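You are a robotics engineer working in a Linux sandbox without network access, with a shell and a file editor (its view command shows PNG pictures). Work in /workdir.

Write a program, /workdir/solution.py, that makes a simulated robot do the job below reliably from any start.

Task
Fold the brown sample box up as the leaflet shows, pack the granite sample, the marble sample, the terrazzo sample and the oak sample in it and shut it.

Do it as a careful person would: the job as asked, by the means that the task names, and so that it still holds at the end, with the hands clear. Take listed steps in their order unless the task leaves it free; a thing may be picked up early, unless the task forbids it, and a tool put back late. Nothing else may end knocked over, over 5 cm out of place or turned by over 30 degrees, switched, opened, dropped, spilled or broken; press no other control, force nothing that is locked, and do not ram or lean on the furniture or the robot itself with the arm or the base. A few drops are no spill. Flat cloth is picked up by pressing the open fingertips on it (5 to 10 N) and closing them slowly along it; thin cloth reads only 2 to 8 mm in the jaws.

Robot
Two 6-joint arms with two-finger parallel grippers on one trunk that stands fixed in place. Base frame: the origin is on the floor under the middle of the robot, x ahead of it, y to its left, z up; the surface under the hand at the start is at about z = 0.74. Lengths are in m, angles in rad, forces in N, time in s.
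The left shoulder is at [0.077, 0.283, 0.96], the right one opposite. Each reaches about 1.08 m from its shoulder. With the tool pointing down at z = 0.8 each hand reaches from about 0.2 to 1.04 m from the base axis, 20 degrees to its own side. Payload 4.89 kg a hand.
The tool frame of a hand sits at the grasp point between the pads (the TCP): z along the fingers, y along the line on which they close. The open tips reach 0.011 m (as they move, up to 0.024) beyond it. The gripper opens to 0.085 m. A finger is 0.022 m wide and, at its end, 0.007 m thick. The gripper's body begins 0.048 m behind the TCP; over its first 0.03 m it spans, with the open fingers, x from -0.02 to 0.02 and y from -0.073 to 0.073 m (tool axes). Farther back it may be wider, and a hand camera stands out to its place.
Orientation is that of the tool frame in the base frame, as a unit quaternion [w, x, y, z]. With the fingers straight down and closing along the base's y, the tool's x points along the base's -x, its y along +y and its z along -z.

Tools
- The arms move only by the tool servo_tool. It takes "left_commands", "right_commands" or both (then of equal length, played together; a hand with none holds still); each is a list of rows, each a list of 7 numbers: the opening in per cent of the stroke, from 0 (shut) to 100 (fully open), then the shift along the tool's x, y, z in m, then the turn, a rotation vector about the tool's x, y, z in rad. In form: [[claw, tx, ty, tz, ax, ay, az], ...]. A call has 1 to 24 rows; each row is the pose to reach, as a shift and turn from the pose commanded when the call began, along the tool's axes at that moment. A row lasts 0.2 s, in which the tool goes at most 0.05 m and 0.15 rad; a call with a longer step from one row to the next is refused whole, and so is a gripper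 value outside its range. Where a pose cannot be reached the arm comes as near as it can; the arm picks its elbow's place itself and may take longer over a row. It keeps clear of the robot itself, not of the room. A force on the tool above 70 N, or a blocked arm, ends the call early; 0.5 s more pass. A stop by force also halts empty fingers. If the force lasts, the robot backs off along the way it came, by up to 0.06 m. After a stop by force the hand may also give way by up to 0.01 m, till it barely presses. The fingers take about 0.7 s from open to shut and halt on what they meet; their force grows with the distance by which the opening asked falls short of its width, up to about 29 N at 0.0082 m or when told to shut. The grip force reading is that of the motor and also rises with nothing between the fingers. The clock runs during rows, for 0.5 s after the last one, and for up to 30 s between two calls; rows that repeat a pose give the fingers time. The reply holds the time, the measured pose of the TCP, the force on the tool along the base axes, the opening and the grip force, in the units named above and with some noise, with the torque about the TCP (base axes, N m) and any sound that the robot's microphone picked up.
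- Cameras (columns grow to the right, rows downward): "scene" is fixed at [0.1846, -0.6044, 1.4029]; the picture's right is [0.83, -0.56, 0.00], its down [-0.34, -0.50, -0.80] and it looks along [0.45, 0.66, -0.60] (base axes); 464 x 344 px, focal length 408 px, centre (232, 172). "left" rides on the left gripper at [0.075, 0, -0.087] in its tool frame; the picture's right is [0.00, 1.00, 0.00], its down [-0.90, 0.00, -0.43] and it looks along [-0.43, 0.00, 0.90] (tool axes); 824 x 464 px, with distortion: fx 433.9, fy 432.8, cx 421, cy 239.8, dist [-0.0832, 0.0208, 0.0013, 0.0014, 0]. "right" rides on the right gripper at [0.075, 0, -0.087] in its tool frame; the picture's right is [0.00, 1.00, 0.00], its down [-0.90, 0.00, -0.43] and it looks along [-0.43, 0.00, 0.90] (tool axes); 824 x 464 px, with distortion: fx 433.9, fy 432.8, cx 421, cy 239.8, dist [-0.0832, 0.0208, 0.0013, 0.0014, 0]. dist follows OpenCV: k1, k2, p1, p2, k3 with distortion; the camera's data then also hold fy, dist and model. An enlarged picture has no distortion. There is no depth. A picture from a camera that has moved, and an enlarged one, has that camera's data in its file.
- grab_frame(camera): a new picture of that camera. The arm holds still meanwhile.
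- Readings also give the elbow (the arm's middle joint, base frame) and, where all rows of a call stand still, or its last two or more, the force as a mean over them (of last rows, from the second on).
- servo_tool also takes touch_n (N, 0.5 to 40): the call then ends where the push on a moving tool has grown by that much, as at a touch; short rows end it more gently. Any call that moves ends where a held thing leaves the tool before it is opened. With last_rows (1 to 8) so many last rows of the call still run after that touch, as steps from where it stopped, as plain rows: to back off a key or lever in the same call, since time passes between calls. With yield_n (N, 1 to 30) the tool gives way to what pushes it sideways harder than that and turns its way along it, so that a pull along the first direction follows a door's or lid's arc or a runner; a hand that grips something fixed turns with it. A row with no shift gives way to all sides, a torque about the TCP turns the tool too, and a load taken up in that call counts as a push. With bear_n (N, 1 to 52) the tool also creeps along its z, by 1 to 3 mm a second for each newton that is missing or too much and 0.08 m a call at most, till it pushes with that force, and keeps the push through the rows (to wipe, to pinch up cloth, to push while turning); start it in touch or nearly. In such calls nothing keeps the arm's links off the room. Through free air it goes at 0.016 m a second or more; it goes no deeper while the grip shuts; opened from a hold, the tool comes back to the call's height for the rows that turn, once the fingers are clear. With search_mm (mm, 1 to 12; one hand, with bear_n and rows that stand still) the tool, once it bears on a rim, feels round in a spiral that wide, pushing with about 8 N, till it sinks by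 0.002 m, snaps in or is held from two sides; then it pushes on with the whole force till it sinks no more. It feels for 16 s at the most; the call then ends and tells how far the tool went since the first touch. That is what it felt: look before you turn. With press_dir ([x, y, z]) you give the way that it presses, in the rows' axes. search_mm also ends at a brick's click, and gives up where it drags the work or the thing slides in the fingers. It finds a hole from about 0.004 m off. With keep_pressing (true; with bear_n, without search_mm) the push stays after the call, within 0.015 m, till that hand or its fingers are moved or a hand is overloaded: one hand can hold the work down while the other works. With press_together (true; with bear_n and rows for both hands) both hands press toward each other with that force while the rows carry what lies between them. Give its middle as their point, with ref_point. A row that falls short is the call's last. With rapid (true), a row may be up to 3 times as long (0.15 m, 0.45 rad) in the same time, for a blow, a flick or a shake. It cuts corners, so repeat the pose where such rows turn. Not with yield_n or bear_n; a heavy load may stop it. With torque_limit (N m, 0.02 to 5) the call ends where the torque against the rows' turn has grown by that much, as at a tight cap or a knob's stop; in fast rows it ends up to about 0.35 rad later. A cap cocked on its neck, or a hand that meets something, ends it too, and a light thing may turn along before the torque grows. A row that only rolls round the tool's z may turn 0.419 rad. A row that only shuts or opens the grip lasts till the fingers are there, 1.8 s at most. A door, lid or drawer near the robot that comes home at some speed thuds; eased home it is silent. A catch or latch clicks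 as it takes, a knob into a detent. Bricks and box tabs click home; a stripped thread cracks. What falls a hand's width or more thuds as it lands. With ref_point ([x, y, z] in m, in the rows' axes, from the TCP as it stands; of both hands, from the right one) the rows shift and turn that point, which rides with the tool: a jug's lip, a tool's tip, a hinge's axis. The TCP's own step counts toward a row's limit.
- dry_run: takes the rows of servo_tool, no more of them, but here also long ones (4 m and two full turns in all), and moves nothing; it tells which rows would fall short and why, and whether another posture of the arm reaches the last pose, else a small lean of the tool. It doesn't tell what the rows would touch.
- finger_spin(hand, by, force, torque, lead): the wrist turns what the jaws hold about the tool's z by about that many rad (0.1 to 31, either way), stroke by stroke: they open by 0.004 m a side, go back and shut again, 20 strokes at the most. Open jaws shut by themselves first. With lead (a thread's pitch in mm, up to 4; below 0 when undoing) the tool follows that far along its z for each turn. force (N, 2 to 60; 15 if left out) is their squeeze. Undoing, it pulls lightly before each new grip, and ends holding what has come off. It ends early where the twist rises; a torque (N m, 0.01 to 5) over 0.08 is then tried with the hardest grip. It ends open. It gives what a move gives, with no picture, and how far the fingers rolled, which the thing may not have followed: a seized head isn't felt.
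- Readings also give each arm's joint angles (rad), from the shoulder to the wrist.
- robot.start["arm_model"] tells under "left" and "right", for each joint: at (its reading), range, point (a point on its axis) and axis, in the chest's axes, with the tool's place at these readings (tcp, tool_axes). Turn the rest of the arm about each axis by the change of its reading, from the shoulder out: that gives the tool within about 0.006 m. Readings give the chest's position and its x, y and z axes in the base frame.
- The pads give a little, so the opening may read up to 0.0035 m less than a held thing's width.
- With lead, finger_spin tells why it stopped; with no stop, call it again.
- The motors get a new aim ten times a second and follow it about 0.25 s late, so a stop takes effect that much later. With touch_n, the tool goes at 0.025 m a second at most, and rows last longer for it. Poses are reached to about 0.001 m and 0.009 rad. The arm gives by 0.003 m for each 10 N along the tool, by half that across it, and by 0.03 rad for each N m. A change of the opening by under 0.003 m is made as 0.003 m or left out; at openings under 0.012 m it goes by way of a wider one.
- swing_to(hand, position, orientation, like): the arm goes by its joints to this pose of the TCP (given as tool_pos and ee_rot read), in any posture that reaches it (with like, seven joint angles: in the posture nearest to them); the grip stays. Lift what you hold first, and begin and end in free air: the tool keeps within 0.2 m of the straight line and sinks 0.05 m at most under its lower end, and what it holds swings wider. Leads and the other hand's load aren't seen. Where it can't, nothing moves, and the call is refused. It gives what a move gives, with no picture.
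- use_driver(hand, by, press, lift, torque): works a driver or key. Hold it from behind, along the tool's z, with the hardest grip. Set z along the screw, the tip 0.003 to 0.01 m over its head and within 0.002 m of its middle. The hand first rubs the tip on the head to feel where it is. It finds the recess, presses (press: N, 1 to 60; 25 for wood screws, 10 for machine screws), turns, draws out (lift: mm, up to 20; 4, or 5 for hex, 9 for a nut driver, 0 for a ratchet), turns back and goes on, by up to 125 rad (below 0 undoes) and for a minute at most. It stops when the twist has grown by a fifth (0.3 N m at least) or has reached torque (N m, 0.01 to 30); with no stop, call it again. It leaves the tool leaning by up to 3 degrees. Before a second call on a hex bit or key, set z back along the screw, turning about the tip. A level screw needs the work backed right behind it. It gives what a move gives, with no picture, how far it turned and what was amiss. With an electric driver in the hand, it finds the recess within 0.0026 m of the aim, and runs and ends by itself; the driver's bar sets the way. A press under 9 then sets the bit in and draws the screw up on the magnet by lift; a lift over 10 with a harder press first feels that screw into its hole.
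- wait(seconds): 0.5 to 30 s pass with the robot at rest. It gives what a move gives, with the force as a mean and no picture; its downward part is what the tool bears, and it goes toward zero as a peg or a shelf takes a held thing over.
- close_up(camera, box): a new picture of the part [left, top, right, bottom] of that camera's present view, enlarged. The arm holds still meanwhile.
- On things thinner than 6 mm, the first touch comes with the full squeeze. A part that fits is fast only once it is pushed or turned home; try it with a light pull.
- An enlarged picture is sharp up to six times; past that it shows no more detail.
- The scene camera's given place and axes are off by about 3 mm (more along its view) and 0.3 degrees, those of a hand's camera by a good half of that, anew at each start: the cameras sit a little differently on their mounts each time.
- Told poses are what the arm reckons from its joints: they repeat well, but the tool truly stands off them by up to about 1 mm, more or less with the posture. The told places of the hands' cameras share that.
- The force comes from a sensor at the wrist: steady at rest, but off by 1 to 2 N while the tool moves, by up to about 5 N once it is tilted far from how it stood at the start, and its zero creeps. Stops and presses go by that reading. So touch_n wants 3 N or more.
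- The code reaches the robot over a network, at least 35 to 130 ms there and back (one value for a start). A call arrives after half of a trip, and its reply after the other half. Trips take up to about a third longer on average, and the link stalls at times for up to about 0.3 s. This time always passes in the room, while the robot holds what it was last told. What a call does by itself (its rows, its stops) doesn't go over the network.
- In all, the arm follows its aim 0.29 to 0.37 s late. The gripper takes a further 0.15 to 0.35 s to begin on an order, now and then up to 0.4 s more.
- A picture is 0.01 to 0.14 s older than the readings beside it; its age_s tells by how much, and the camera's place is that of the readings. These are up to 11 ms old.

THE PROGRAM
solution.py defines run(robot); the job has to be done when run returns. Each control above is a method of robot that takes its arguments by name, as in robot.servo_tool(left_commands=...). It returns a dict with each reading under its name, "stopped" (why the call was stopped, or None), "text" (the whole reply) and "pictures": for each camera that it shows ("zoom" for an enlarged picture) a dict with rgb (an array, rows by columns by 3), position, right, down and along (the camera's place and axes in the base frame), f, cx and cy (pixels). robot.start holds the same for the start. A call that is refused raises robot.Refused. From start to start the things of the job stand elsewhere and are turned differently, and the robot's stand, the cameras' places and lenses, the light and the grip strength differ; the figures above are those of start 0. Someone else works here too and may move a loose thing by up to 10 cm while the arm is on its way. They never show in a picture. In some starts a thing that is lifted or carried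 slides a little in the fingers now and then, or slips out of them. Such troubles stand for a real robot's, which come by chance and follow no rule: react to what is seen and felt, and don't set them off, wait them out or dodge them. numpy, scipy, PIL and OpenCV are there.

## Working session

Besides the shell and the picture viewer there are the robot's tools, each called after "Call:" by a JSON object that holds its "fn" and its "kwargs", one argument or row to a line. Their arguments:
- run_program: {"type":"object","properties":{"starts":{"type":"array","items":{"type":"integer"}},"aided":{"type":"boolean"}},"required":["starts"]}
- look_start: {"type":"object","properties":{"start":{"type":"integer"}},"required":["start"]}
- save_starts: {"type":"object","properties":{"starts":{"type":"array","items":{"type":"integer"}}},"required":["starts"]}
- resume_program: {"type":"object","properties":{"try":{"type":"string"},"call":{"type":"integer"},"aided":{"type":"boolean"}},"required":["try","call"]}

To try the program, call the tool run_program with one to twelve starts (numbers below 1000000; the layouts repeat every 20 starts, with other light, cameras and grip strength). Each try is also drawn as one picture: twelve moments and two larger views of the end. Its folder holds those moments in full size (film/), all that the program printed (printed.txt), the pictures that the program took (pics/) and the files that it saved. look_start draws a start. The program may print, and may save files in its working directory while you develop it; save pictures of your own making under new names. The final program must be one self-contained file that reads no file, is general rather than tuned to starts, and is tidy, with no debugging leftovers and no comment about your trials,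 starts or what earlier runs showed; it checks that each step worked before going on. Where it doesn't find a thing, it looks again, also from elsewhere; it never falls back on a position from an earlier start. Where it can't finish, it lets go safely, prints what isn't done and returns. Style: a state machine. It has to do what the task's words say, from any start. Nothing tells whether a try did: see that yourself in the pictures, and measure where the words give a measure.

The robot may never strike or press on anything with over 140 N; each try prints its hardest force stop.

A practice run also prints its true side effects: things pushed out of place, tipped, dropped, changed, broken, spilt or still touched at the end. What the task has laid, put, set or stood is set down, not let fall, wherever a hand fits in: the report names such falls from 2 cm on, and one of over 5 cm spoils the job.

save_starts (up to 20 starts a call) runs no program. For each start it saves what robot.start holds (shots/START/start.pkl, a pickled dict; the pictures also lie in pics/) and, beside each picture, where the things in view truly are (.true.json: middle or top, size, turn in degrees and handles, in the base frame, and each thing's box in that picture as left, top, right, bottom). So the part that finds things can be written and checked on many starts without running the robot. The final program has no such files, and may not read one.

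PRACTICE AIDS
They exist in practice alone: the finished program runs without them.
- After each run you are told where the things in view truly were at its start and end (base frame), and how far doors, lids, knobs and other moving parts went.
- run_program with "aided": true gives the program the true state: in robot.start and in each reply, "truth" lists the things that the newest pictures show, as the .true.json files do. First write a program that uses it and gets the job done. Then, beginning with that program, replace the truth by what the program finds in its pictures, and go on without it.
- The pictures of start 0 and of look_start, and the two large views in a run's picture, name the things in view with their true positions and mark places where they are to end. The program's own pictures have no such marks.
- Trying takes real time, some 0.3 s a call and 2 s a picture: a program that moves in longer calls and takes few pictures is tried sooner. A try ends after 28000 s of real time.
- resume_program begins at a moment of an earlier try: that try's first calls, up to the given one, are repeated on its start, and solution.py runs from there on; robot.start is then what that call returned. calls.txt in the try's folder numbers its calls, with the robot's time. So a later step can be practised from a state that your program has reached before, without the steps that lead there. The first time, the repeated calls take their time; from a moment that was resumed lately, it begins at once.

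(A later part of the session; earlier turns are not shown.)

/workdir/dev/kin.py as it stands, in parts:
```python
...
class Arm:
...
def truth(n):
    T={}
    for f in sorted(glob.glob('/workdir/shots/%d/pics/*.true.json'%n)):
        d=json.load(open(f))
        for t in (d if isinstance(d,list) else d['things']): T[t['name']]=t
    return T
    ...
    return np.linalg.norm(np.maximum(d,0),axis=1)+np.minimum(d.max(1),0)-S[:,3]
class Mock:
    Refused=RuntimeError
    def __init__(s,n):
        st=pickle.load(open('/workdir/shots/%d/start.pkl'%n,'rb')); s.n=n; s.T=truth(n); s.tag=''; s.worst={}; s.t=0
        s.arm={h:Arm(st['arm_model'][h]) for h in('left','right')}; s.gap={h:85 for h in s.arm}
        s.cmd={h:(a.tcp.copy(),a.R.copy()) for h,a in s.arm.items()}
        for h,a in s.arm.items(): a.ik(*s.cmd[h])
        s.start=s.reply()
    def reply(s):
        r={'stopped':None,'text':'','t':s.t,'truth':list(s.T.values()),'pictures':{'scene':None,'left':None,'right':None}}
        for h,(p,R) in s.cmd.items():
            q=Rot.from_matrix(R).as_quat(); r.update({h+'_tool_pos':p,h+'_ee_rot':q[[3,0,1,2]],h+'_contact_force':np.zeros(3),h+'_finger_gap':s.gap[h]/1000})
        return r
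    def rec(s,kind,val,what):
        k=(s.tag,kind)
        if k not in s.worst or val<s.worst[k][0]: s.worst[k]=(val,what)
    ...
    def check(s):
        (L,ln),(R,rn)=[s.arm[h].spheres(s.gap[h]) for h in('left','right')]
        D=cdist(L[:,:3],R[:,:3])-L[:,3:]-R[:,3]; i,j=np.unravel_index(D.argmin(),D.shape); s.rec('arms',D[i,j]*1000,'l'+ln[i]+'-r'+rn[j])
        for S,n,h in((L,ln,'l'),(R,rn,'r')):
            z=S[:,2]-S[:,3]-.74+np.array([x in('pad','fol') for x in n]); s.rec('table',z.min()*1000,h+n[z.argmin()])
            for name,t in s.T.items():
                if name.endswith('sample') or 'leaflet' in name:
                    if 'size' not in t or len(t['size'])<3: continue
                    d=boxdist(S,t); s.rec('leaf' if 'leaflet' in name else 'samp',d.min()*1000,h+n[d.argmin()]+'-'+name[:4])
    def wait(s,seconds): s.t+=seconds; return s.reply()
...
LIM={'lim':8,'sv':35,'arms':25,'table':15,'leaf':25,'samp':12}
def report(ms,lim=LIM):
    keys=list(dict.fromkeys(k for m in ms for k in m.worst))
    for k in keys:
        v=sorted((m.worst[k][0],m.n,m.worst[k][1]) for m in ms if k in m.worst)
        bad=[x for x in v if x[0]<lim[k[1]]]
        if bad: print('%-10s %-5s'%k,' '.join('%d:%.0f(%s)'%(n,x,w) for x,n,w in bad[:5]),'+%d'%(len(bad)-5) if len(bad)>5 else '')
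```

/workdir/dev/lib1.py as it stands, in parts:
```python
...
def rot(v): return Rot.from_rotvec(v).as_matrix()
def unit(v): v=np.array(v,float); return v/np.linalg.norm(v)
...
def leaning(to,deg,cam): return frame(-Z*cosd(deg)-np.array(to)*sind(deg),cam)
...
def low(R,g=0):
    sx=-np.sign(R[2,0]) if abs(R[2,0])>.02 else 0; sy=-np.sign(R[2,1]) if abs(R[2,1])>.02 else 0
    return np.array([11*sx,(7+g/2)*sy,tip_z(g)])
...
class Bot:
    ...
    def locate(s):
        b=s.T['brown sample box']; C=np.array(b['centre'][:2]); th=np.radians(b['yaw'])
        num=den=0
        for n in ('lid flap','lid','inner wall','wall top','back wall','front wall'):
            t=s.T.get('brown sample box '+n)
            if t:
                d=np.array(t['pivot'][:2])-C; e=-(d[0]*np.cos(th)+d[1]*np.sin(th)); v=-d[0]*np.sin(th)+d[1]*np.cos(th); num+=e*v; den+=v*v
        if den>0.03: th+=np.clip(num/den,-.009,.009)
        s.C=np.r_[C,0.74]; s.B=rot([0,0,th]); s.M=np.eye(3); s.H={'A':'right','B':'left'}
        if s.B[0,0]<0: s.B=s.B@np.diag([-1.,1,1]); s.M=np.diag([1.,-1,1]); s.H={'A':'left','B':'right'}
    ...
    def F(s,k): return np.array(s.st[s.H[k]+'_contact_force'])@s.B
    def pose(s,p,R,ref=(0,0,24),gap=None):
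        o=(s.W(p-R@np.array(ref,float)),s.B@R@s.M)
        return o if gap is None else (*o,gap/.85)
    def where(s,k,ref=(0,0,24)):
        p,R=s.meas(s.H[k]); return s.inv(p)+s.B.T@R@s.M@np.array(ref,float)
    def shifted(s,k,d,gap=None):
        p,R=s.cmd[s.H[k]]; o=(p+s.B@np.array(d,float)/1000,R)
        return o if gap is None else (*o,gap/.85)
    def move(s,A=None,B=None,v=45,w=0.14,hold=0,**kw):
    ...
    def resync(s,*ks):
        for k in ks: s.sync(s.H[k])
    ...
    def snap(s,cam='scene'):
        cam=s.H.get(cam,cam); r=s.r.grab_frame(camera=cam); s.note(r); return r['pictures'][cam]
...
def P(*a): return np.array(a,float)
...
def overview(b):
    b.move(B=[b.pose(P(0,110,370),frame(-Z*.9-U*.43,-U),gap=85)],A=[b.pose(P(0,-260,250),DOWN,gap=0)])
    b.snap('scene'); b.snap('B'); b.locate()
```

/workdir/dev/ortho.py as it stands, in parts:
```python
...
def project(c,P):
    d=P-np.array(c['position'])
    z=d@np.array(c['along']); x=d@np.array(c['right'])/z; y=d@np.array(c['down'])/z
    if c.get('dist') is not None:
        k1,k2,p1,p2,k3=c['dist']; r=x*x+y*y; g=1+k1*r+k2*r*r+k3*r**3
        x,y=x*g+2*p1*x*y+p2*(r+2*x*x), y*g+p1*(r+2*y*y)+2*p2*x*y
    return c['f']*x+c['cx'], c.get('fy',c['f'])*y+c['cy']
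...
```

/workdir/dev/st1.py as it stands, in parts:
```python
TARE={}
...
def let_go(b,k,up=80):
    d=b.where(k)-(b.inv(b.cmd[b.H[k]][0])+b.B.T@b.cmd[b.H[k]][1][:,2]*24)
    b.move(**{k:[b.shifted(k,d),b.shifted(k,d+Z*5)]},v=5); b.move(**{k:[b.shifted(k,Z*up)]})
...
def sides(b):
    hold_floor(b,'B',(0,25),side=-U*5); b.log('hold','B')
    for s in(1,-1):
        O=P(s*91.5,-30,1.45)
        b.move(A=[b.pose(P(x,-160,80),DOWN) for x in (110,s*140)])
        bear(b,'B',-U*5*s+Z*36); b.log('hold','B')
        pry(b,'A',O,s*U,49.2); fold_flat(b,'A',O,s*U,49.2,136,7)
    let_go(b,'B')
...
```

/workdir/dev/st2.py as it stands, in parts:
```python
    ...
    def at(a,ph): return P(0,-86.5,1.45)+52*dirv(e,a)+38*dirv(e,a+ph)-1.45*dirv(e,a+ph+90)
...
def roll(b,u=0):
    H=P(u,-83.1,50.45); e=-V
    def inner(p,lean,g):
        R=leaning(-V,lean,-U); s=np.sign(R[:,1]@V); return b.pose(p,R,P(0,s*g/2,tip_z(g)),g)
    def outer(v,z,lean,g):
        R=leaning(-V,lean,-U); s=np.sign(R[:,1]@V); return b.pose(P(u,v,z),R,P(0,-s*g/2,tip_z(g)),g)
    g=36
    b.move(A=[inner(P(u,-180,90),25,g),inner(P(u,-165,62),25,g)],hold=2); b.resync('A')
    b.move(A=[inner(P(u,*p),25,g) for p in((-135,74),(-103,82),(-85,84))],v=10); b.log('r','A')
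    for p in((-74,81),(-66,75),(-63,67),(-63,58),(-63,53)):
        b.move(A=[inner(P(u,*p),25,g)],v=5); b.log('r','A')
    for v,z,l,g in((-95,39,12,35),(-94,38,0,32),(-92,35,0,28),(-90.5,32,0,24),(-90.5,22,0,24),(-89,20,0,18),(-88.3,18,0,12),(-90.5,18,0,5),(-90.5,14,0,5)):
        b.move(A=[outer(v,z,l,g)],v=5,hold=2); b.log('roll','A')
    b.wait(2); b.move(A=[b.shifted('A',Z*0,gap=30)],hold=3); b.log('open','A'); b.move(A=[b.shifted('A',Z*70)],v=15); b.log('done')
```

```bash
cd /workdir && cat dev/ortho.py | head -30; cat > /tmp/m.py <<'EOF'
import sys; sys.path.insert(0,'/workdir/dev')
import pickle,numpy as np,cv2
from kin import truth
from ortho import project
tiles=[]
for n in range(20):
    s=pickle.load(open('shots/%d/start.pkl'%n,'rb')); T=truth(n); c=T['brown sample box']['centre']
    X,Y=np.meshgrid(np.arange(1.1,.15,-.004),np.arange(.62,-.62,-.004),indexing='ij'); Pw=np.stack([X,Y,0*X+.74],-1).reshape(-1,3)
    out=np.zeros(X.shape+(3,),np.uint8)
    for k in('left','right','scene'):
        cam=s['pictures'][k]; uv=np.asarray(project(cam,Pw))[...,:2].reshape(X.shape+(2,)).astype(np.float32)
        im=cv2.remap(cam['rgb'],uv[...,0],uv[...,1],cv2.INTER_LINEAR); m=im.astype(int).sum(2)>(0 if k=='left' else 230); out[m]=im[m]
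    px=lambda x,y:(int((.62-y)/.004),int((1.1-x)/.004))
    cv2.line(out,px(c[0]+.244,.62),px(c[0]+.244,-.62),(255,0,0),1); cv2.circle(out,px(*c[:2]),3,(255,0,0),-1); cv2.putText(out,str(n),(5,20),0,.7,(255,255,0),2)
    tiles.append(out)
cv2.imwrite('/tmp/o.png',np.vstack([np.hstack(tiles[i:i+5]) for i in range(0,20,5)])[...,::-1])
EOF
python3 /tmp/m.py
```

```text
import cv2,numpy as np,glob,json
def project(c,P):
    d=P-np.array(c['position'])
    z=d@np.array(c['along']); x=d@np.array(c['right'])/z; y=d@np.array(c['down'])/z
    if c.get('dist') is not None:
        k1,k2,p1,p2,k3=c['dist']; r=x*x+y*y; g=1+k1*r+k2*r*r+k3*r**3
        x,y=x*g+2*p1*x*y+p2*(r+2*x*x), y*g+p1*(r+2*y*y)+2*p2*x*y
    return c['f']*x+c['cx'], c.get('fy',c['f'])*y+c['cy']
if __name__=='__main__':
    th=np.radians(18.3); C=np.array([0.498,0.097]); s=0.0003
    u,v=np.meshgrid(np.arange(-0.15,0.15,s),np.arange(-0.21,0.37,s),indexing='ij')
    P=np.stack([C[0]+u*np.cos(th)-v*np.sin(th),C[1]+u*np.sin(th)+v*np.cos(th),0*u+0.7428],-1)
    acc=np.zeros(u.shape+(3,));w=np.zeros(u.shape)
    for f in sorted(glob.glob('runs/003_start9/pics/0[12]*zoom.png')):
        c=json.load(open(f[:-3]+'json')); im=cv2.imread(f)
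        x,y=project(c,P); ok=(x>0)&(y>0)&(x<im.shape[1]-1)&(y<im.shape[0]-1)
        acc+=cv2.remap(im,x.astype('f'),y.astype('f'),1)*ok[...,None]; w+=ok
    o=(acc/np.maximum(w,1)[...,None]).astype('u1')
    cv2.imwrite('/tmp/ortho_raw.png',o)
    for a in range(-140,150,20):
        r=int(round((a/1000+0.15)/s)); cv2.line(o,(0,r),(12,r),(255,255,255)); cv2.putText(o,str(a),(14,r+4),0,0.45,(255,255,255))
    for a in range(-200,370,20):
        r=int(round((a/1000+0.21)/s)); cv2.line(o,(r,0),(r,12),(255,255,255)); cv2.putText(o,str(a),(r-14,26),0,0.45,(255,255,255))
    cv2.imwrite('/tmp/ortho.png',o)Traceback (most recent call last):
  File "/tmp/m.py", line 11, in <module>
    cam=s['pictures'][k]; uv=np.asarray(project(cam,Pw))[...,:2].reshape(X.shape+(2,)).astype(np.float32)
                             ~~~~~~~~~~~~~~~~~~~~~~~~~~~~~~~~~~~~~~~~~~~^^^^^^^^^^^^^^
ValueError: cannot reshape array of size 4 into shape (238,310,2)
```

View /tmp/o.png

```text
The path /tmp/o.png does not exist. Please provide a valid path.
```

```bash
cd /workdir && sed -i 's/np.asarray(project(cam,Pw))\[...,:2\]/np.stack(project(cam,Pw),-1)/' /tmp/m.py && python3 /tmp/m.py
```

```text
(no output)
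```

View /tmp/o.png

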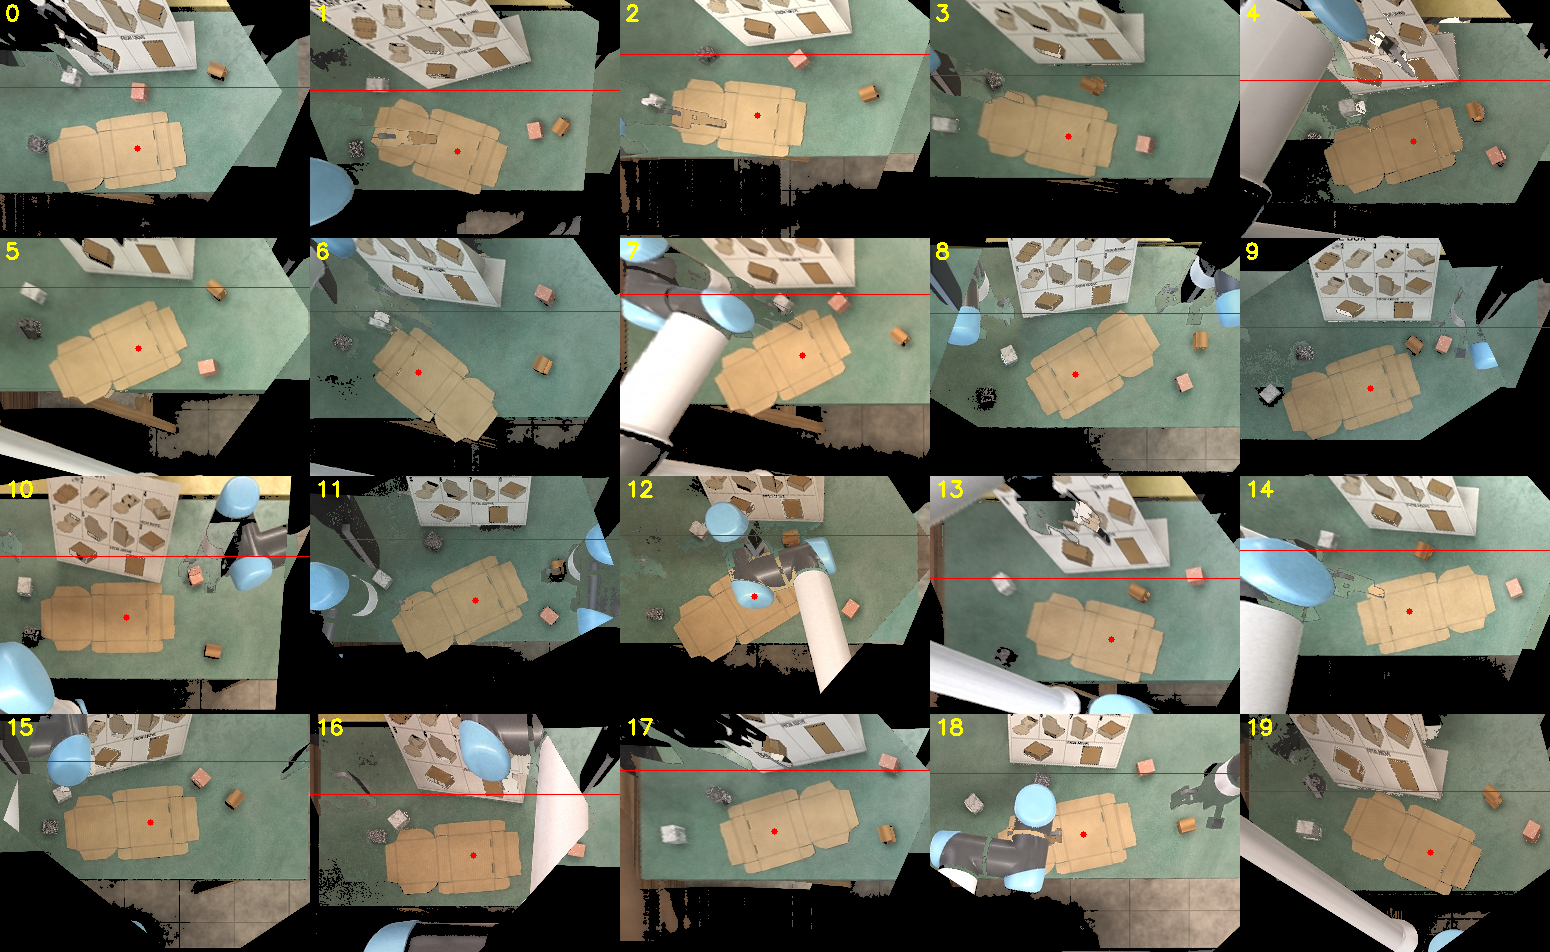

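```bash
cd /workdir && python3 - <<'EOF'
s=open('dev/kin.py').read()
s=s.replace("class Mock:","""LEAF={0:(.268,.812,-.168,.828),1:(.14,.748,-.26,.852),2:(.12,.92,-.308,.968),3:(.22,.84,-.24,.852),4:(.2,.72,-.252,.78),5:(.268,.972,-.16,.94),6:(.28,.892,-.14,.828),7:(.12,.892,-.32,.9),8:(.24,.78,-.172,.84),9:(.28,.772,-.148,.772),10:(.42,.744,-.04,.672),11:(.188,.896,-.248,.904),12:(.24,.924,-.2,.916),13:(.08,.712,-.34,.736),14:(.08,.892,-.332,.856),15:(.32,.856,-.12,.936),16:(.18,.784,-.24,.744),17:(.06,.868,-.372,.948),18:(.3,.884,-.14,.884),19:(.22,.816,-.188,.764)}
def leafdist(S,n):
    y0,x0,y1,x1=LEAF[n]; a=np.array([x0,y0,.74]); b=np.array([x1,y1,.74]); L=np.linalg.norm(b-a); e=(b-a)/L
    f=np.cross([0,0,1],e); f*=np.sign(f[0]); up=f*.55+np.array([0,0,.835]); d=S[:,:3]-a
    return np.linalg.norm(d-np.clip(d@e,0,L)[:,None]*e-np.clip(d@up,0,.317)[:,None]*up,axis=1)-S[:,3]
class Mock:""")
s=s.replace("""            for name,t in s.T.items():
                if name.endswith('sample') or 'leaflet' in name:""","""            d=leafdist(S,s.n); s.rec('leaf',d.min()*1000,h+n[d.argmin()])
            for name,t in s.T.items():
                if name.endswith('sample'):""")
open('dev/kin.py','w').write(s)
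EOF
cat > dev/mock.py <<'EOF'
import sys,os,builtins; sys.path.insert(0,'/workdir/dev'); os.chdir('/tmp')
from kin import Mock,report,LIM
from multiprocessing import Pool
src=''.join(open('/workdir/dev/'+f).read() for f in sys.argv[1].split(','))
exec(src)
def bear(*a,**k): pass
def force(b,k): return P(0,-20,20)+U*20*np.sign(b.where(k)[0])
def print(*a): pass
_loc=Bot.locate
def log(s,tag,*a,**k): pass
Bot.log=log
def one(n):
    m=Mock(n); b=Bot(m); b.locate()
    for st in sys.argv[2:]:
        m.tag=st[:10]; exec(st,globals(),{'b':b})
    m.arm=None; return m
if __name__=='__main__':
    with Pool(2) as p: ms=p.map(one,range(20))
    report(ms); builtins.print('t',ms[0].t)
EOF
cat >> dev/st2.py <<'EOF'
def press_top(b,ub=-60,lean=30,to=-U):
    R=leaning(unit(to),lean,-U); ref=P(11,0,24)
    let_go(b,'B',up=70)
    b.move(B=[b.pose(P(ub,0,110),R,ref),b.pose(P(ub,-82,75),R,ref),b.pose(P(ub,-82,60),R,ref)],hold=1); b.resync('B'); TARE['B']=b.F('B')
    for z in(55,52,49,46,43,40,37):
        b.move(B=[b.pose(P(ub,-82,z),R,ref)],v=5,hold=1); b.log('top','B','A',ref=ref)
    b.wait(3); b.log('top','B')
    b.move(B=[b.pose(P(ub,-82,70),R,ref),b.pose(P(ub,0,110),R,ref)],v=15); b.log('top','B')
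EOF
sed -i 's/^    b.wait(2); b.move(A=\[b.shifted(.A.,Z\*0,gap=30)\].*$//' dev/st2.py
time python3 dev/mock.py lib1.py,st1.py,st2.py 'overview(b)' 'sides(b)' 'ears(b)' 'front_up(b)' 'roll(b,55)' 'press_top(b)'
```

```text
overview(b lim   19:-713(lq2) 17:5(rq3) 
overview(b sv    19:5(l) 17:17(r) 
overview(b table 19:-165(lw3) 
sides(b)   lim   15:-1011(rq3) 7:-886(rq2) 5:-873(rq3) 11:-869(rq2) 12:-853(rq2) +6
sides(b)   sv    15:1(r) 2:4(r) 19:4(l) 5:4(r) 7:4(r) +5
sides(b)   arms  5:-41(lpad-rfore) 7:-41(lfol-rbase) 15:-22(lknu-rcam) 12:-19(lknu-rcam) 18:-18(lknu-rcam) +4
sides(b)   table 18:-244(rw3) 2:-237(rbox) 5:-171(rknu) 12:-166(rknu) 7:-166(rw3) +5
sides(b)   leaf  9:-40(rfore) 10:-39(rw2) 4:9(rbox) 16:15(rbox) 11:21(rw2) +1
sides(b)   samp  9:-47(rw3-oak ) 5:-46(rfore-terr) 11:-44(rfore-terr) 12:-39(rfore-terr) 15:-37(rw2-terr) +6
ears(b)    lim   5:-766(rq3) 15:-632(rq6) 12:-547(rq3) 19:-440(lq6) 7:-415(rq6) +4
ears(b)    sv    12:1(r) 15:1(r) 11:4(r) 2:4(r) 9:4(r) +4
ears(b)    arms  2:-23(lfol-rw2) 18:19(lpad-rw2) 9:24(lknu-rknu) 
ears(b)    table 12:-316(rknu) 2:-315(rknu) 19:-314(lknu) 11:-313(rknu) 7:-301(rknu) +2
ears(b)    leaf  19:-18(lfore) 9:-15(rfore) 7:-3(rfol) 18:17(rw2) 
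ears(b)    samp  7:-40(rfore-terr) 11:-32(rfore-terr) 18:-23(rfore-terr) 12:-12(rfore-terr) 2:-2(rfore-terr) +1
front_up(b lim   5:-783(rq3) 12:-362(rq3) 7:-227(rq3) 2:-146(rq4) 11:-118(rq4) +4
front_up(b sv    12:4(r) 7:4(r) 5:26(r) 
front_up(b table 12:-302(rknu) 7:-65(rknu) 11:8(rknu) 
front_up(b leaf  7:-6(rfol) 12:22(rw2) 
front_up(b samp  12:-44(rfore-terr) 7:-10(rpad-terr) 
roll(b,55) lim   5:-554(rq4) 12:-444(rq3) 7:-402(rq3) 2:-364(rq6) 11:-344(rq3) +2
roll(b,55) sv    11:4(r) 2:4(r) 18:4(r) 12:4(r) 5:4(r) +1
roll(b,55) table 5:-315(rknu) 12:-314(rknu) 7:-303(rknu) 2:-280(rknu) 11:-226(rknu) +1
roll(b,55) leaf  7:-8(rknu) 11:-6(rknu) 
roll(b,55) samp  12:-46(rfore-terr) 5:-46(rfore-terr) 7:-42(rw3-terr) 11:-15(rfore-oak ) 2:1(rfore-terr) 
press_top( lim   19:-127(lq6) 
press_top( arms  7:-74(lw2-rupper) 11:-70(lw3-rupper) 6:-55(lw2-rfore) 18:-46(lw3-rupper) 5:-29(lpad-rw3) +14
press_top( table 12:-267(rknu) 5:-118(rknu) 
t 230.7999999999969
real	0m44.927s
user	1m21.040s
sys	0m0.236s
```

```bash
cd /workdir && cat > /tmp/dbg.py <<'EOF'
import sys; sys.argv=['x','lib1.py,st1.py,st2.py']
exec(open('/workdir/dev/mock.py').read().split("if __name__")[0])
import kin
ik0=kin.Arm.ik; cnt=[0]
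def ik(s,p,R):
    q0=s.q.copy(); e=ik0(s,p,R)
    if e>1 and cnt[0]<3: cnt[0]+=1; builtins.print('fail',round(e),np.round(p,3).tolist(),np.round(R[:,2],2).tolist(),np.round(R[:,0],2).tolist(),np.round(q0,2).tolist(),np.round(s.q,2).tolist())
    return e
kin.Arm.ik=ik
for n in (19,15,7):
    cnt[0]=0; m=Mock(n); b=Bot(m); b.locate(); builtins.print(n,b.C.tolist()); overview(b); builtins.print('sides'); sides(b)
EOF
python3 /tmp/dbg.py
```

```text
19 [0.548, -0.14, 0.74]
fail 713 [0.603, -0.044, 1.132] [-0.39, 0.18, -0.9] [-0.82, 0.37, 0.43] [0.48, 0.74, 0.55, 0.93, 1.54, 0.13] [0.48, 1.95, 0.03, -1.15, 1.54, -0.25]
sides
fail 665 [0.599, -0.05, 1.111] [-0.35, 0.15, -0.93] [-0.79, 0.49, 0.37] [0.48, 1.95, 0.03, -1.15, 1.54, -0.25] [0.53, 1.95, 0.03, -1.15, 1.69, -0.22]
fail 741 [0.596, -0.055, 1.09] [-0.31, 0.11, -0.95] [-0.74, 0.6, 0.31] [0.53, 1.95, 0.03, -1.15, 1.69, -0.22] [0.46, 1.95, 0.03, -1.15, 1.44, 0.18]
15 [0.665, 0.019, 0.74]
sides
fail 77 [0.839, 0.005, 0.793] [-0.16, -0.01, -0.99] [-0.98, -0.09, 0.16] [0.35, 1.22, 0.5, 1.68, 1.56, 0.25] [0.34, 1.4, 0.13, 1.37, 1.53, 0.24]
fail 243 [0.838, 0.005, 0.785] [-0.28, -0.03, -0.96] [-0.96, -0.09, 0.28] [0.34, 1.4, 0.13, 1.37, 1.53, 0.24] [0.33, 1.52, 0.03, 0.89, 1.51, 0.23]
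fail 771 [0.838, 0.005, 0.777] [-0.39, -0.04, -0.92] [-0.92, -0.09, 0.39] [0.33, 1.52, 0.03, 0.89, 1.51, 0.23] [0.32, 1.95, 0.03, -1.15, 1.6, 0.1]
7 [0.631, -0.108, 0.74]
sides
fail 25 [0.797, -0.057, 0.777] [-0.35, -0.18, -0.92] [-0.82, -0.42, 0.39] [0.31, 1.2, 0.54, 1.47, 1.62, -0.16] [0.31, 1.49, 0.03, 1.06, 1.63, -0.15]
fail 752 [0.796, -0.057, 0.769] [-0.45, -0.23, -0.87] [-0.77, -0.39, 0.5] [0.31, 1.49, 0.03, 1.06, 1.63, -0.15] [0.28, 1.95, 0.03, -1.15, 1.62, -0.04]
fail 790 [0.791, -0.06, 0.769] [-0.42, -0.21, -0.88] [-0.79, -0.4, 0.47] [0.28, 1.95, 0.03, -1.15, 1.62, -0.04] [0.19, 1.95, 0.03, -1.15, 1.36, -0.13]
```

```bash
cd /workdir && cat > dev/static.py <<'EOF'
import sys; sys.argv=['x','lib1.py']
exec(open('/workdir/dev/mock.py').read().split("if __name__")[0])
from builtins import print
MS=[Mock(n) for n in range(20)]; BS=[Bot(m) for m in MS]
for b in BS: b.locate()
def static(A,B,full=False):
    """A,B = (point, R, ref, gap) in the box frame; returns worst values over the layouts"""
    out={}
    for m,b in zip(MS,BS):
        m.worst={}
        for k,x in(('A',A),('B',B)):
            h=b.H[k]; a=m.arm[h]; a.q=a.at.copy(); p,R=b.pose(x[0],x[1],x[2]); rv=Rot.from_matrix(a.R.T@R).as_rotvec(); m.gap[h]=x[3]
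            for t in(.35,.7,1): e=a.ik(a.tcp+(p-a.tcp)*t,a.R@rot(rv*t))
            mm=np.minimum(a.q-a.rng[:,0],a.rng[:,1]-a.q); m.rec('lim',np.degrees(mm.min()) if e<1 else -1,k+'q%d'%(mm.argmin()+1))
        m.check()
        for (_,k),(v,w) in m.worst.items(): out.setdefault(k,[]).append((v,m.n,w))
    return ' | '.join('%s '%k+' '.join('%.0f@%d:%s'%x for x in sorted(out[k])[:2 if full else 1]) for k in('lim','arms','leaf','table'))
EOF
cat > /tmp/s.py <<'EOF'
exec(open('/workdir/dev/static.py').read())
T=P(0,0,24)
for ua,ub in((-35,45),(-55,55),(55,-55)):
  for la in(0,12):
    for to,l in((V,35),(V+.5*U*np.sign(ub),35),(V,45)):
      for cam in(-U,V):
        A=(P(ua,-83,16),leaning(U*np.sign(ua),la,-U),T,10); B=(P(ub,-82,55),leaning(unit(to),l,cam),T,0)
        print(ua,ub,la,np.round(to,1),l,cam.astype(int),static(A,B))
EOF
python3 /tmp/s.py
```

```text
-35 45 0 [0. 1. 0.] 35 [-1  0  0] lim 26@13:Aq3 | arms 2@6:lbase-rcam | leaf 108@10:lpad | table 68@13:rknu
-35 45 0 [0. 1. 0.] 35 [0 1 0] lim 26@13:Aq3 | arms 3@13:lknu-rbox | leaf 109@10:lknu | table 68@13:rknu
-35 45 0 [0.5 1.  0. ] 35 [-1  0  0] lim 26@13:Aq3 | arms 11@8:lw3-rcam | leaf 102@10:lbox | table 68@13:rknu
-35 45 0 [0.5 1.  0. ] 35 [0 1 0] lim 26@13:Aq3 | arms 6@9:lknu-rbox | leaf 85@10:lknu | table 68@13:rknu
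-35 45 0 [0. 1. 0.] 45 [-1  0  0] lim 26@13:Aq3 | arms 10@17:lbox-rknu | leaf 107@10:lpad | table 66@1:lknu
-35 45 0 [0. 1. 0.] 45 [0 1 0] lim 26@13:Aq3 | arms 6@6:lknu-rknu | leaf 104@10:lknu | table 63@9:lcam
-35 45 12 [0. 1. 0.] 35 [-1  0  0] lim 21@13:Aq3 | arms 8@19:lcam-rbase | leaf 108@10:lpad | table 64@16:rknu
-35 45 12 [0. 1. 0.] 35 [0 1 0] lim 21@13:Aq3 | arms 12@6:lbox-rknu | leaf 109@10:lknu | table 64@16:rknu
-35 45 12 [0.5 1.  0. ] 35 [-1  0  0] lim 21@13:Aq3 | arms 32@3:lcam-rw3 | leaf 102@10:lbox | table 64@16:rknu
-35 45 12 [0.5 1.  0. ] 35 [0 1 0] lim 21@13:Aq3 | arms 27@9:lknu-rbox | leaf 85@10:lknu | table 64@16:rknu
-35 45 12 [0. 1. 0.] 45 [-1  0  0] lim 21@13:Aq3 | arms 20@14:lknu-rcam | leaf 107@10:lpad | table 64@16:rknu
-35 45 12 [0. 1. 0.] 45 [0 1 0] lim 21@13:Aq3 | arms 22@13:lknu-rknu | leaf 104@10:lknu | table 63@9:lcam
-55 55 0 [0. 1. 0.] 35 [-1  0  0] lim 24@13:Aq3 | arms 8@19:lcam-rbase | leaf 99@10:lpad | table 68@8:lknu
-55 55 0 [0. 1. 0.] 35 [0 1 0] lim 24@13:Aq3 | arms 14@6:lbox-rknu | leaf 101@10:lfol | table 68@8:lknu
-55 55 0 [0.5 1.  0. ] 35 [-1  0  0] lim 24@13:Aq3 | arms 28@8:lw3-rcam | leaf 94@10:lbox | table 68@8:lknu
-55 55 0 [0.5 1.  0. ] 35 [0 1 0] lim 24@13:Aq3 | arms 32@9:lknu-rbox | leaf 76@10:lknu | table 68@8:lknu
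-55 55 0 [0. 1. 0.] 45 [-1  0  0] lim 24@13:Aq3 | arms 22@14:lknu-rcam | leaf 99@10:lpad | table 66@1:lknu
-55 55 0 [0. 1. 0.] 45 [0 1 0] lim 24@13:Aq3 | arms 26@6:lbox-rknu | leaf 96@10:lknu | table 63@9:lcam
-55 55 12 [0. 1. 0.] 35 [-1  0  0] lim 19@13:Aq3 | arms 21@19:lcam-rbox | leaf 99@10:lpad | table 64@16:rknu
-55 55 12 [0. 1. 0.] 35 [0 1 0] lim 19@13:Aq3 | arms 32@19:lknu-rbox | leaf 101@10:lfol | table 64@16:rknu
-55 55 12 [0.5 1.  0. ] 35 [-1  0  0] lim 19@13:Aq3 | arms 47@2:lcam-rbox | leaf 94@10:lbox | table 64@16:rknu
-55 55 12 [0.5 1.  0. ] 35 [0 1 0] lim 19@13:Aq3 | arms 54@9:lknu-rbox | leaf 76@10:lknu | table 64@16:rknu
-55 55 12 [0. 1. 0.] 45 [-1  0  0] lim 19@13:Aq3 | arms 31@2:lcam-rknu | leaf 99@10:lpad | table 64@16:rknu
-55 55 12 [0. 1. 0.] 45 [0 1 0] lim 19@13:Aq3 | arms 42@6:lbox-rknu | leaf 96@10:lknu | table 63@9:lcam
55 -55 0 [0. 1. 0.] 35 [-1  0  0] lim 33@9:Bq3 | arms -12@5:lknu-rcam | leaf 81@10:rfol | table 68@19:rknu
55 -55 0 [0. 1. 0.] 35 [0 1 0] lim 33@9:Bq3 | arms -8@6:lw2-rw3 | leaf 81@10:rfol | table 68@19:rknu
55 -55 0 [-0.5  1.   0. ] 35 [-1  0  0] lim 30@10:Bq3 | arms 6@6:lw2-rw3 | leaf 81@10:rfol | table 68@19:rknu
55 -55 0 [-0.5  1.   0. ] 35 [0 1 0] lim 30@10:Bq3 | arms -9@12:lknu-rcam | leaf 81@10:rfol | table 68@19:rknu
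55 -55 0 [0. 1. 0.] 45 [-1  0  0] lim 30@9:Bq3 | arms -8@5:lknu-rcam | leaf 81@10:rfol | table 66@14:rknu
55 -55 0 [0. 1. 0.] 45 [0 1 0] lim 30@9:Bq3 | arms 10@19:lknu-rcam | leaf 81@10:rfol | table 63@9:lcam
55 -55 12 [0. 1. 0.] 35 [-1  0  0] lim 33@9:Bq3 | arms 15@7:lknu-rcam | leaf 78@10:rfol | table 64@19:rknu
55 -55 12 [0. 1. 0.] 35 [0 1 0] lim 33@9:Bq3 | arms 7@19:lknu-rcam | leaf 78@10:rfol | table 64@19:rknu
55 -55 12 [-0.5  1.   0. ] 35 [-1  0  0] lim 30@10:Bq3 | arms 34@7:lbox-rcam | leaf 78@10:rfol | table 64@19:rknu
55 -55 12 [-0.5  1.   0. ] 35 [0 1 0] lim 30@10:Bq3 | arms 10@7:lknu-rcam | leaf 78@10:rfol | table 64@19:rknu
55 -55 12 [0. 1. 0.] 45 [-1  0  0] lim 30@9:Bq3 | arms 18@7:lknu-rcam | leaf 78@10:rfol | table 64@19:rknu
55 -55 12 [0. 1. 0.] 45 [0 1 0] lim 30@9:Bq3 | arms 22@19:lknu-rcam | leaf 78@10:rfol | table 63@9:lcam
```

```bash
cd /workdir && cat > /tmp/s.py <<'EOF'
exec(open('/workdir/dev/static.py').read())
T=P(0,0,24)
for ua,ub in((-50,50),(-50,65)):
  for la in(0,8):
    for k,l in((.8,30),(.8,38),(1.2,30),(.6,35)):
        A=(P(ua,-83,16),leaning(U*np.sign(ua),la,-U),T,10); B=(P(ub,-82,55),leaning(unit(V+k*U),l,-U+k*V),P(0,7,24),0)
        print(ua,ub,la,k,l,static(A,B))
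EOF
python3 /tmp/s.py
```

```text
-50 50 0 0.8 30 lim 25@13:Aq3 | arms 29@14:lbox-rknu | leaf 91@10:lknu | table 68@8:lknu
-50 50 0 0.8 38 lim 25@13:Aq3 | arms 35@1:lknu-rbox | leaf 82@10:lknu | table 68@8:lknu
-50 50 0 1.2 30 lim 25@13:Aq3 | arms 29@10:lknu-rbox | leaf 81@10:lknu | table 68@8:lknu
-50 50 0 0.6 35 lim 25@13:Aq3 | arms 31@13:lknu-rbox | leaf 94@10:lknu | table 68@8:lknu
-50 50 8 0.8 30 lim 21@13:Aq3 | arms 45@14:lbox-rknu | leaf 91@10:lknu | table 66@16:rknu
-50 50 8 0.8 38 lim 21@13:Aq3 | arms 52@10:lknu-rbox | leaf 82@10:lknu | table 66@16:rknu
-50 50 8 1.2 30 lim 21@13:Aq3 | arms 45@10:lknu-rbox | leaf 81@10:lknu | table 66@16:rknu
-50 50 8 0.6 35 lim 21@13:Aq3 | arms 48@13:lknu-rbox | leaf 94@10:lknu | table 66@16:rknu
-50 65 0 0.8 30 lim 25@13:Aq3 | arms 43@10:lknu-rbox | leaf 79@10:lknu | table 68@8:lknu
-50 65 0 0.8 38 lim 25@13:Aq3 | arms 50@1:lknu-rbox | leaf 70@10:lknu | table 68@8:lknu
-50 65 0 1.2 30 lim 24@19:Bq3 | arms 44@1:lknu-rbox | leaf 68@10:lknu | table 68@8:lknu
-50 65 0 0.6 35 lim 25@13:Aq3 | arms 46@18:lknu-rbox | leaf 82@10:lknu | table 68@8:lknu
-50 65 8 0.8 30 lim 21@13:Aq3 | arms 60@10:lknu-rbox | leaf 79@10:lknu | table 66@16:rknu
-50 65 8 0.8 38 lim 21@13:Aq3 | arms 67@10:lknu-rbox | leaf 70@10:lknu | table 66@16:rknu
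-50 65 8 1.2 30 lim 21@13:Aq3 | arms 60@1:lknu-rbox | leaf 68@10:lknu | table 66@16:rknu
-50 65 8 0.6 35 lim 21@13:Aq3 | arms 62@19:lcam-rbox | leaf 82@10:lknu | table 66@16:rknu
```

```bash
cd /workdir && python3 - <<'EOF'
s=open('dev/st2.py').read()
i=s.index("    g=36\n")
s=s[:i]+'''    g=32
    b.move(A=[inner(P(u,-180,90),25,g),inner(P(u,-165,62),25,g)],hold=2); b.resync('A')
    b.move(A=[inner(P(u,*p),25,g) for p in((-135,74),(-103,82),(-85,84))],v=10); b.log('r','A')
    b.move(A=[inner(P(u,*p),25,g) for p in((-74,81),(-66,75),(-64,67),(-64,58),(-64,53))],v=5); b.log('r','A')
    for v,z,l in((-93,40,12),(-91,36,0),(-90.5,26,0)):
        b.move(A=[outer(v,z,l,g)],v=4,hold=1); b.log('roll','A','B')
    for v,z,g2 in((-89.5,20,24),(-88.5,14,17),(-88.3,14,11)):
        b.move(A=[outer(v,z,0,g2)[:2]],v=4); b.move(A=[outer(v,z,0,g2)],hold=2); b.log('roll','A','B')
def press_top(b,ub=60):
    R=leaning(unit(V+.8*U),35,-U+.8*V); ref=low(R)
    let_go(b,'B',up=70)
    b.move(B=[b.pose(P(ub,0,110),R,ref),b.pose(P(ub,-81,75),R,ref),b.pose(P(ub,-81,60),R,ref)],hold=1); b.resync('B'); TARE['B']=b.F('B')
    for z in(55,52,49,46,43,40,37):
        b.move(B=[b.pose(P(ub,-81,z),R,ref)],v=5,hold=1); b.log('top','B','A',ref=ref)
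    b.wait(3); b.log('top','B')
    b.move(B=[b.pose(P(ub,-81,70),R,ref),b.pose(P(ub,0,110),R,ref)],v=15); b.log('top','B')
'''
open('dev/st2.py','w').write(s)
EOF
cat > dev/e7.py <<'EOF'
def run(robot):
    b=Bot(robot); b.snap('scene'); b.locate(); roll(b,-45); press_top(b)
    b.move(A=[b.shifted('A',Z*0,gap=30)],hold=3); b.log('open','A'); b.move(A=[b.shifted('A',Z*70)],v=15); b.log('done')
EOF
cat dev/lib1.py dev/st1.py dev/st2.py dev/e7.py > solution.py
```

```text
(no output)
```

Call:
{"fn": "resume_program", "kwargs": {
  "try": "017_start16",
  "call": 88,
  "aided": true
}}

```text
start 16: the program ran to its end; ended at 267 s after 27 calls; force stops 0; side effects: sb box front is still touched; sb box inner is still touched; picture: runs/020_start16/film.png
truly, at the start (base frame, m): brown sample box middle [0.535, -0.033, 0.741], turned 4.0 degrees; granite sample middle [0.609, 0.339, 0.75], turned -3.0 degrees; brown sample box inside top [0.535, -0.032, 0.743], turned 4.0 degrees; marble sample middle [0.678, 0.249, 0.75], turned 40.0 degrees; terrazzo sample middle [0.556, -0.441, 0.75], turned -10.0 degrees; oak sample middle [0.608, -0.315, 0.75], turned 70.0 degrees; brown sample box lid middle [0.519, 0.183, 0.741], turned to 0.0 degrees (shut 90.0, open 0.0); brown sample box inner wall middle [0.547, -0.2, 0.741], turned to 0.0 degrees (shut 90.0, open 0.0); brown sample box back wall middle [0.527, 0.078, 0.741], turned to -0.0 degrees (shut 90.0, open 0.0); brown sample box right lid wing middle [0.625, 0.194, 0.741], turned to 0.0 degrees (shut 90.0, open 0.0); brown sample box wall top middle [0.545, -0.172, 0.741], turned to -0.0 degrees (shut 90.0, open 0.0); brown sample box right back ear middle [0.643, 0.085, 0.741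], turned to 0.0 degrees (shut 90.0, open 0.0); brown sample box front wall middle [0.543, -0.144, 0.741], turned to -0.0 degrees (shut 90.0, open 0.0); brown sample box left lid wing middle [0.413, 0.179, 0.741], turned to 0.0 degrees (shut 90.0, open 0.0); brown sample box right front ear middle [0.659, -0.137, 0.741], turned to -0.0 degrees (shut 90.0, open 0.0); brown sample box left back ear middle [0.411, 0.068, 0.741], turned to 0.0 degrees (shut 90.0, open 0.0)
truly, at the end (base frame, m): brown sample box middle [0.535, -0.047, 0.79], turned 4.0 degrees; granite sample middle [0.609, 0.339, 0.75], turned -3.0 degrees; brown sample box inside top [0.535, -0.045, 0.791], turned 4.0 degrees; marble sample middle [0.679, 0.25, 0.75], turned 39.0 degrees; terrazzo sample middle [0.556, -0.441, 0.75], turned -10.0 degrees; oak sample middle [0.608, -0.315, 0.75], turned 70.0 degrees; brown sample box left front ear middle [0.481, -0.129, 0.835], turned to 89.4 degrees (shut 90.0, open 0.0); brown sample box inner wall middle [0.544, -0.11, 0.834], turned to 95.6 degrees (shut 90.0, open 0.0); brown sample box wall top middle [0.547, -0.123, 0.854], turned to 50.2 degrees (shut 90.0, open 0.0); brown sample box front wall middle [0.545, -0.129, 0.828], turned to 87.7 degrees (shut 90.0, open 0.0); brown sample box right side middle [0.63, -0.037, 0.805], turned to 86.7 degrees (shut 90.0, open 0.0); brown sample box left side middle [0.445, -0.05, 0.823], turned to 86.7 degrees (shut 90.0, open 0.0); brown sample box right back ear middle [0.595, 0.045, 0.795], turned to 87.7 degrees (shut 90.0, open 0.0); brown sample box right front ear middle [0.608, -0.121, 0.823], turned to 89.4 degrees (shut 90.0, open 0.0); brown sample box back wall middle [0.526, 0.062,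 0.773], turned to 1.4 degrees (shut 90.0, open 0.0); brown sample box left back ear middle [0.465, 0.035, 0.808], turned to 87.9 degrees (shut 90.0, open 0.0)
truly, parts that move: brown sample box lid turns from 90 (shut) to 0 (open) degrees: 0 at the start, -0.3 to 1.9 on the way, 1.9 at the end; brown sample box inner wall turns from 90 (shut) to 0 (open) degrees: 0 at the start, 0 to 122.2 on the way, 95.6 at the end; brown sample box back wall turns from 90 (shut) to 0 (open) degrees: -0 at the start, -0.9 to 1.4 on the way, 1.4 at the end; brown sample box right lid wing turns from 90 (shut) to 0 (open) degrees: 0 at the start, 0 to 0 on the way, 0 at the end; brown sample box wall top turns from 90 (shut) to 0 (open) degrees: -0 at the start, -0 to 70 on the way, 50.2 at the end; brown sample box right back ear turns from 90 (shut) to 0 (open) degrees: 0 at the start, 0 to 87.9 on the way, 87.7 at the end; brown sample box front wall turns from 90 (shut) to 0 (open) degrees: -0 at the start, -0 to 90.8 on the way, 87.7 at the end; brown sample box left lid wing turns from 90 (shut) to 0 (open) degrees: 0 at the start, 0 to 0 on the way, 0 at the end
```

```bash
cd /workdir && cat $(ls -d runs/* | tail -1)/log.txt | sed 's/Rbe=8. Lbe=8.//'
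```

```text
r      t=223 A[-44. -99.  76.] F[-0.  -2.5  0.1] g31.7  Rs=78 Ls=78 Rfe=88 Lfe=89  F=84 T=6 I=24 |[0. 0.] y5
r      t=226 A[-44. -77.  49.] F[-2.1 -0.7 10.4] g33.2  Rs=78 Ls=78 Rfe=90 Lfe=90  F=89 T=14 I=78 |[-0. -1.] y5
roll   t=227 A[-44. -76.  49.] F[-2.4 -1.2 15.5] g33.2 B[ 1. 35.  7.] F[ 0.9  1.4 42.9]  Rs=79 Ls=79 Rfe=92 Lfe=92  F=91 T=12 I=87 |[-0. -1.] y5
roll   t=229 A[-44. -73.  44.] F[-3.1  2.5 22.5] g36.1 B[ 1. 35.  7.] F[ 1.3  1.7 42.6]  Rs=81 Ls=81 Rfe=90 Lfe=90  F=89 T=12 I=102 |[-0. -1.] y5
roll   t=232 A[-44. -72.  36.] F[-6.   3.1 26.9] g38.7 B[ 1. 35.  7.] F[ 1.3  1.2 42.6]  Rs=83 Ls=83 Rfe=90 Lfe=90  F=89 T=16 I=110 |[-0. -1.] y5
roll   t=235 A[-44. -77.  30.] F[-5.  -2.5 28. ] g28.8 B[ 1. 35.  7.] F[ 1.7  1.  41.9]  Rs=86 Ls=86 Rfe=90 Lfe=90  F=89 T=38 I=115 |[-0. -1.] y5
   ! ['stopped in row 2 (right hand): the held thing left the tool; the commanded pose is now the measured one']
roll   t=239 A[-44. -80.  14.] F[-0.4  0.1  3.7] g17.2 B[ 1. 35.  8.] F[-1.8  1.4  5.1]  Rs=87 Ls=87 Rfe=90 Lfe=90  F=90 T=45 I=121 |[-0. -1.] y5
   ! ['stopped in row 1 (right hand): the held thing left the tool; the commanded pose is now the measured one']
roll   t=242 A[-45. -83.  14.] F[ 0.1 -0.6  0.3] g13.6 B[ 1. 34.  8.] F[ 0.3 -0.   1.8]  Rs=88 Ls=88 Rfe=90 Lfe=90  F=90 T=50 I=122 |[-0. -2.] y5
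top    t=250 B[ 60. -82.  55.] F[ 0.9 -3.1  1.8] A[-45. -76.  14.] F[-0.5 -0.4  0.5] g12.3  Rs=88 Ls=88 Rfe=90 Lfe=90  F=90 T=52 I=121 |[-0. -1.] y5
top    t=251 B[ 60. -81.  53.] F[ 1.2 -4.5  4.2] A[-45. -76.  14.] F[-0.5  0.3  0.4] g12.3  Rs=88 Ls=88 Rfe=90 Lfe=90  F=90 T=53 I=121 |[-0. -1.] y5
top    t=252 B[ 60. -81.  52.] F[-1.5 -2.8  8.6] A[-45. -76.  14.] F[ 0.2 -0.3  0.5] g12.3  Rs=88 Ls=88 Rfe=90 Lfe=90  F=90 T=53 I=121 |[-0. -1.] y5
top    t=253 B[ 60. -81.  52.] F[-3.1 -1.7 15.1] A[-45. -76.  14.] F[ 0.5 -0.7  0.5] g12.1  Rs=88 Ls=88 Rfe=90 Lfe=90  F=90 T=54 I=120 |[-0. -1.] y5
top    t=254 B[ 60. -82.  52.] F[-4.7 -1.3 21.2] A[-45. -76.  14.] F[ 1.6 -1.4  0.6] g12.1  Rs=88 Ls=88 Rfe=90 Lfe=90  F=90 T=56 I=119 |[-0. -1.] y5
top    t=255 B[ 60. -81.  50.] F[-5.5  0.4 24.6] A[-45. -76.  14.] F[ 2.  -2.2  0.5] g11.7  Rs=88 Ls=88 Rfe=90 Lfe=90  F=90 T=70 I=107 |[-0. -1.] y4 tilt1
top    t=256 B[ 61. -81.  50.] F[-5.4  1.8 30.3] A[-45. -76.  14.] F[ 2.4 -2.3  0.7] g11.7  Rs=88 Ls=88 Rfe=90 Lfe=90  F=90 T=70 I=107 |[ 1. -1.] y4 tilt1
top    t=260 B[ 57. -86.  54.] F[-4.9  1.1 30.3]  Rs=88 Ls=88 Rfe=90 Lfe=90  F=90 T=70 I=107 |[ 1. -1.] y4 tilt1
top    t=263 B[ 56.  -5. 114.] F[ 0.5 -3.8  1.2]  Rs=88 Ls=88 Rfe=90 Lfe=90  F=90 T=67 I=109 |[-0. -1.] y4
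open   t=265 A[-45. -83.  14.] F[-0.1  0.5  1.7] g30.4  Rs=87 Ls=87 Rfe=89 Lfe=89  F=88 T=54 I=100 |[ 1. -6.] y5
done   t=267  Rs=87 Ls=87 Rfe=89 Lfe=89  F=88 T=50 I=96 Lid=2 |[ -3. -14.] y4 tilt11
```

```bash
cd /workdir && grep -n " 24[2-9]\.\| 250\." runs/020_start16/calls.txt; cat > dev/e7.py <<'EOF'
def run(robot):
    b=Bot(robot); b.snap('scene'); b.locate(); ub=60
    R=leaning(unit(V+.8*U),35,-U+.8*V); ref=low(R)
    b.move(A=[b.shifted('A',Z*-4,gap=7)],hold=4); b.log('squeeze','A')
    for z in(52,48,44,41,38,35,32,29):
        b.move(B=[b.pose(P(ub,-81,z),R,ref)],v=5,hold=1); b.log('top','B','A',ref=ref)
    b.wait(3); b.log('top','B')
    b.move(B=[b.pose(P(ub,-81,70),R,ref),b.pose(P(ub,0,110),R,ref)],v=15); b.log('top','B')
    b.move(A=[b.shifted('A',Z*0,gap=50)],hold=3); b.log('open','A'); b.move(A=[b.shifted('A',Z*70)],v=15); b.log('done')
EOF
cat dev/lib1.py dev/st1.py dev/st2.py dev/e7.py > solution.py
```

```text
101:101 242.5 s servo_tool
102:102 243.9 s servo_tool
103:103 245.0 s servo_tool
104:104 248.2 s servo_tool
105:105 249.5 s servo_tool
106:106 250.7 s servo_tool
```

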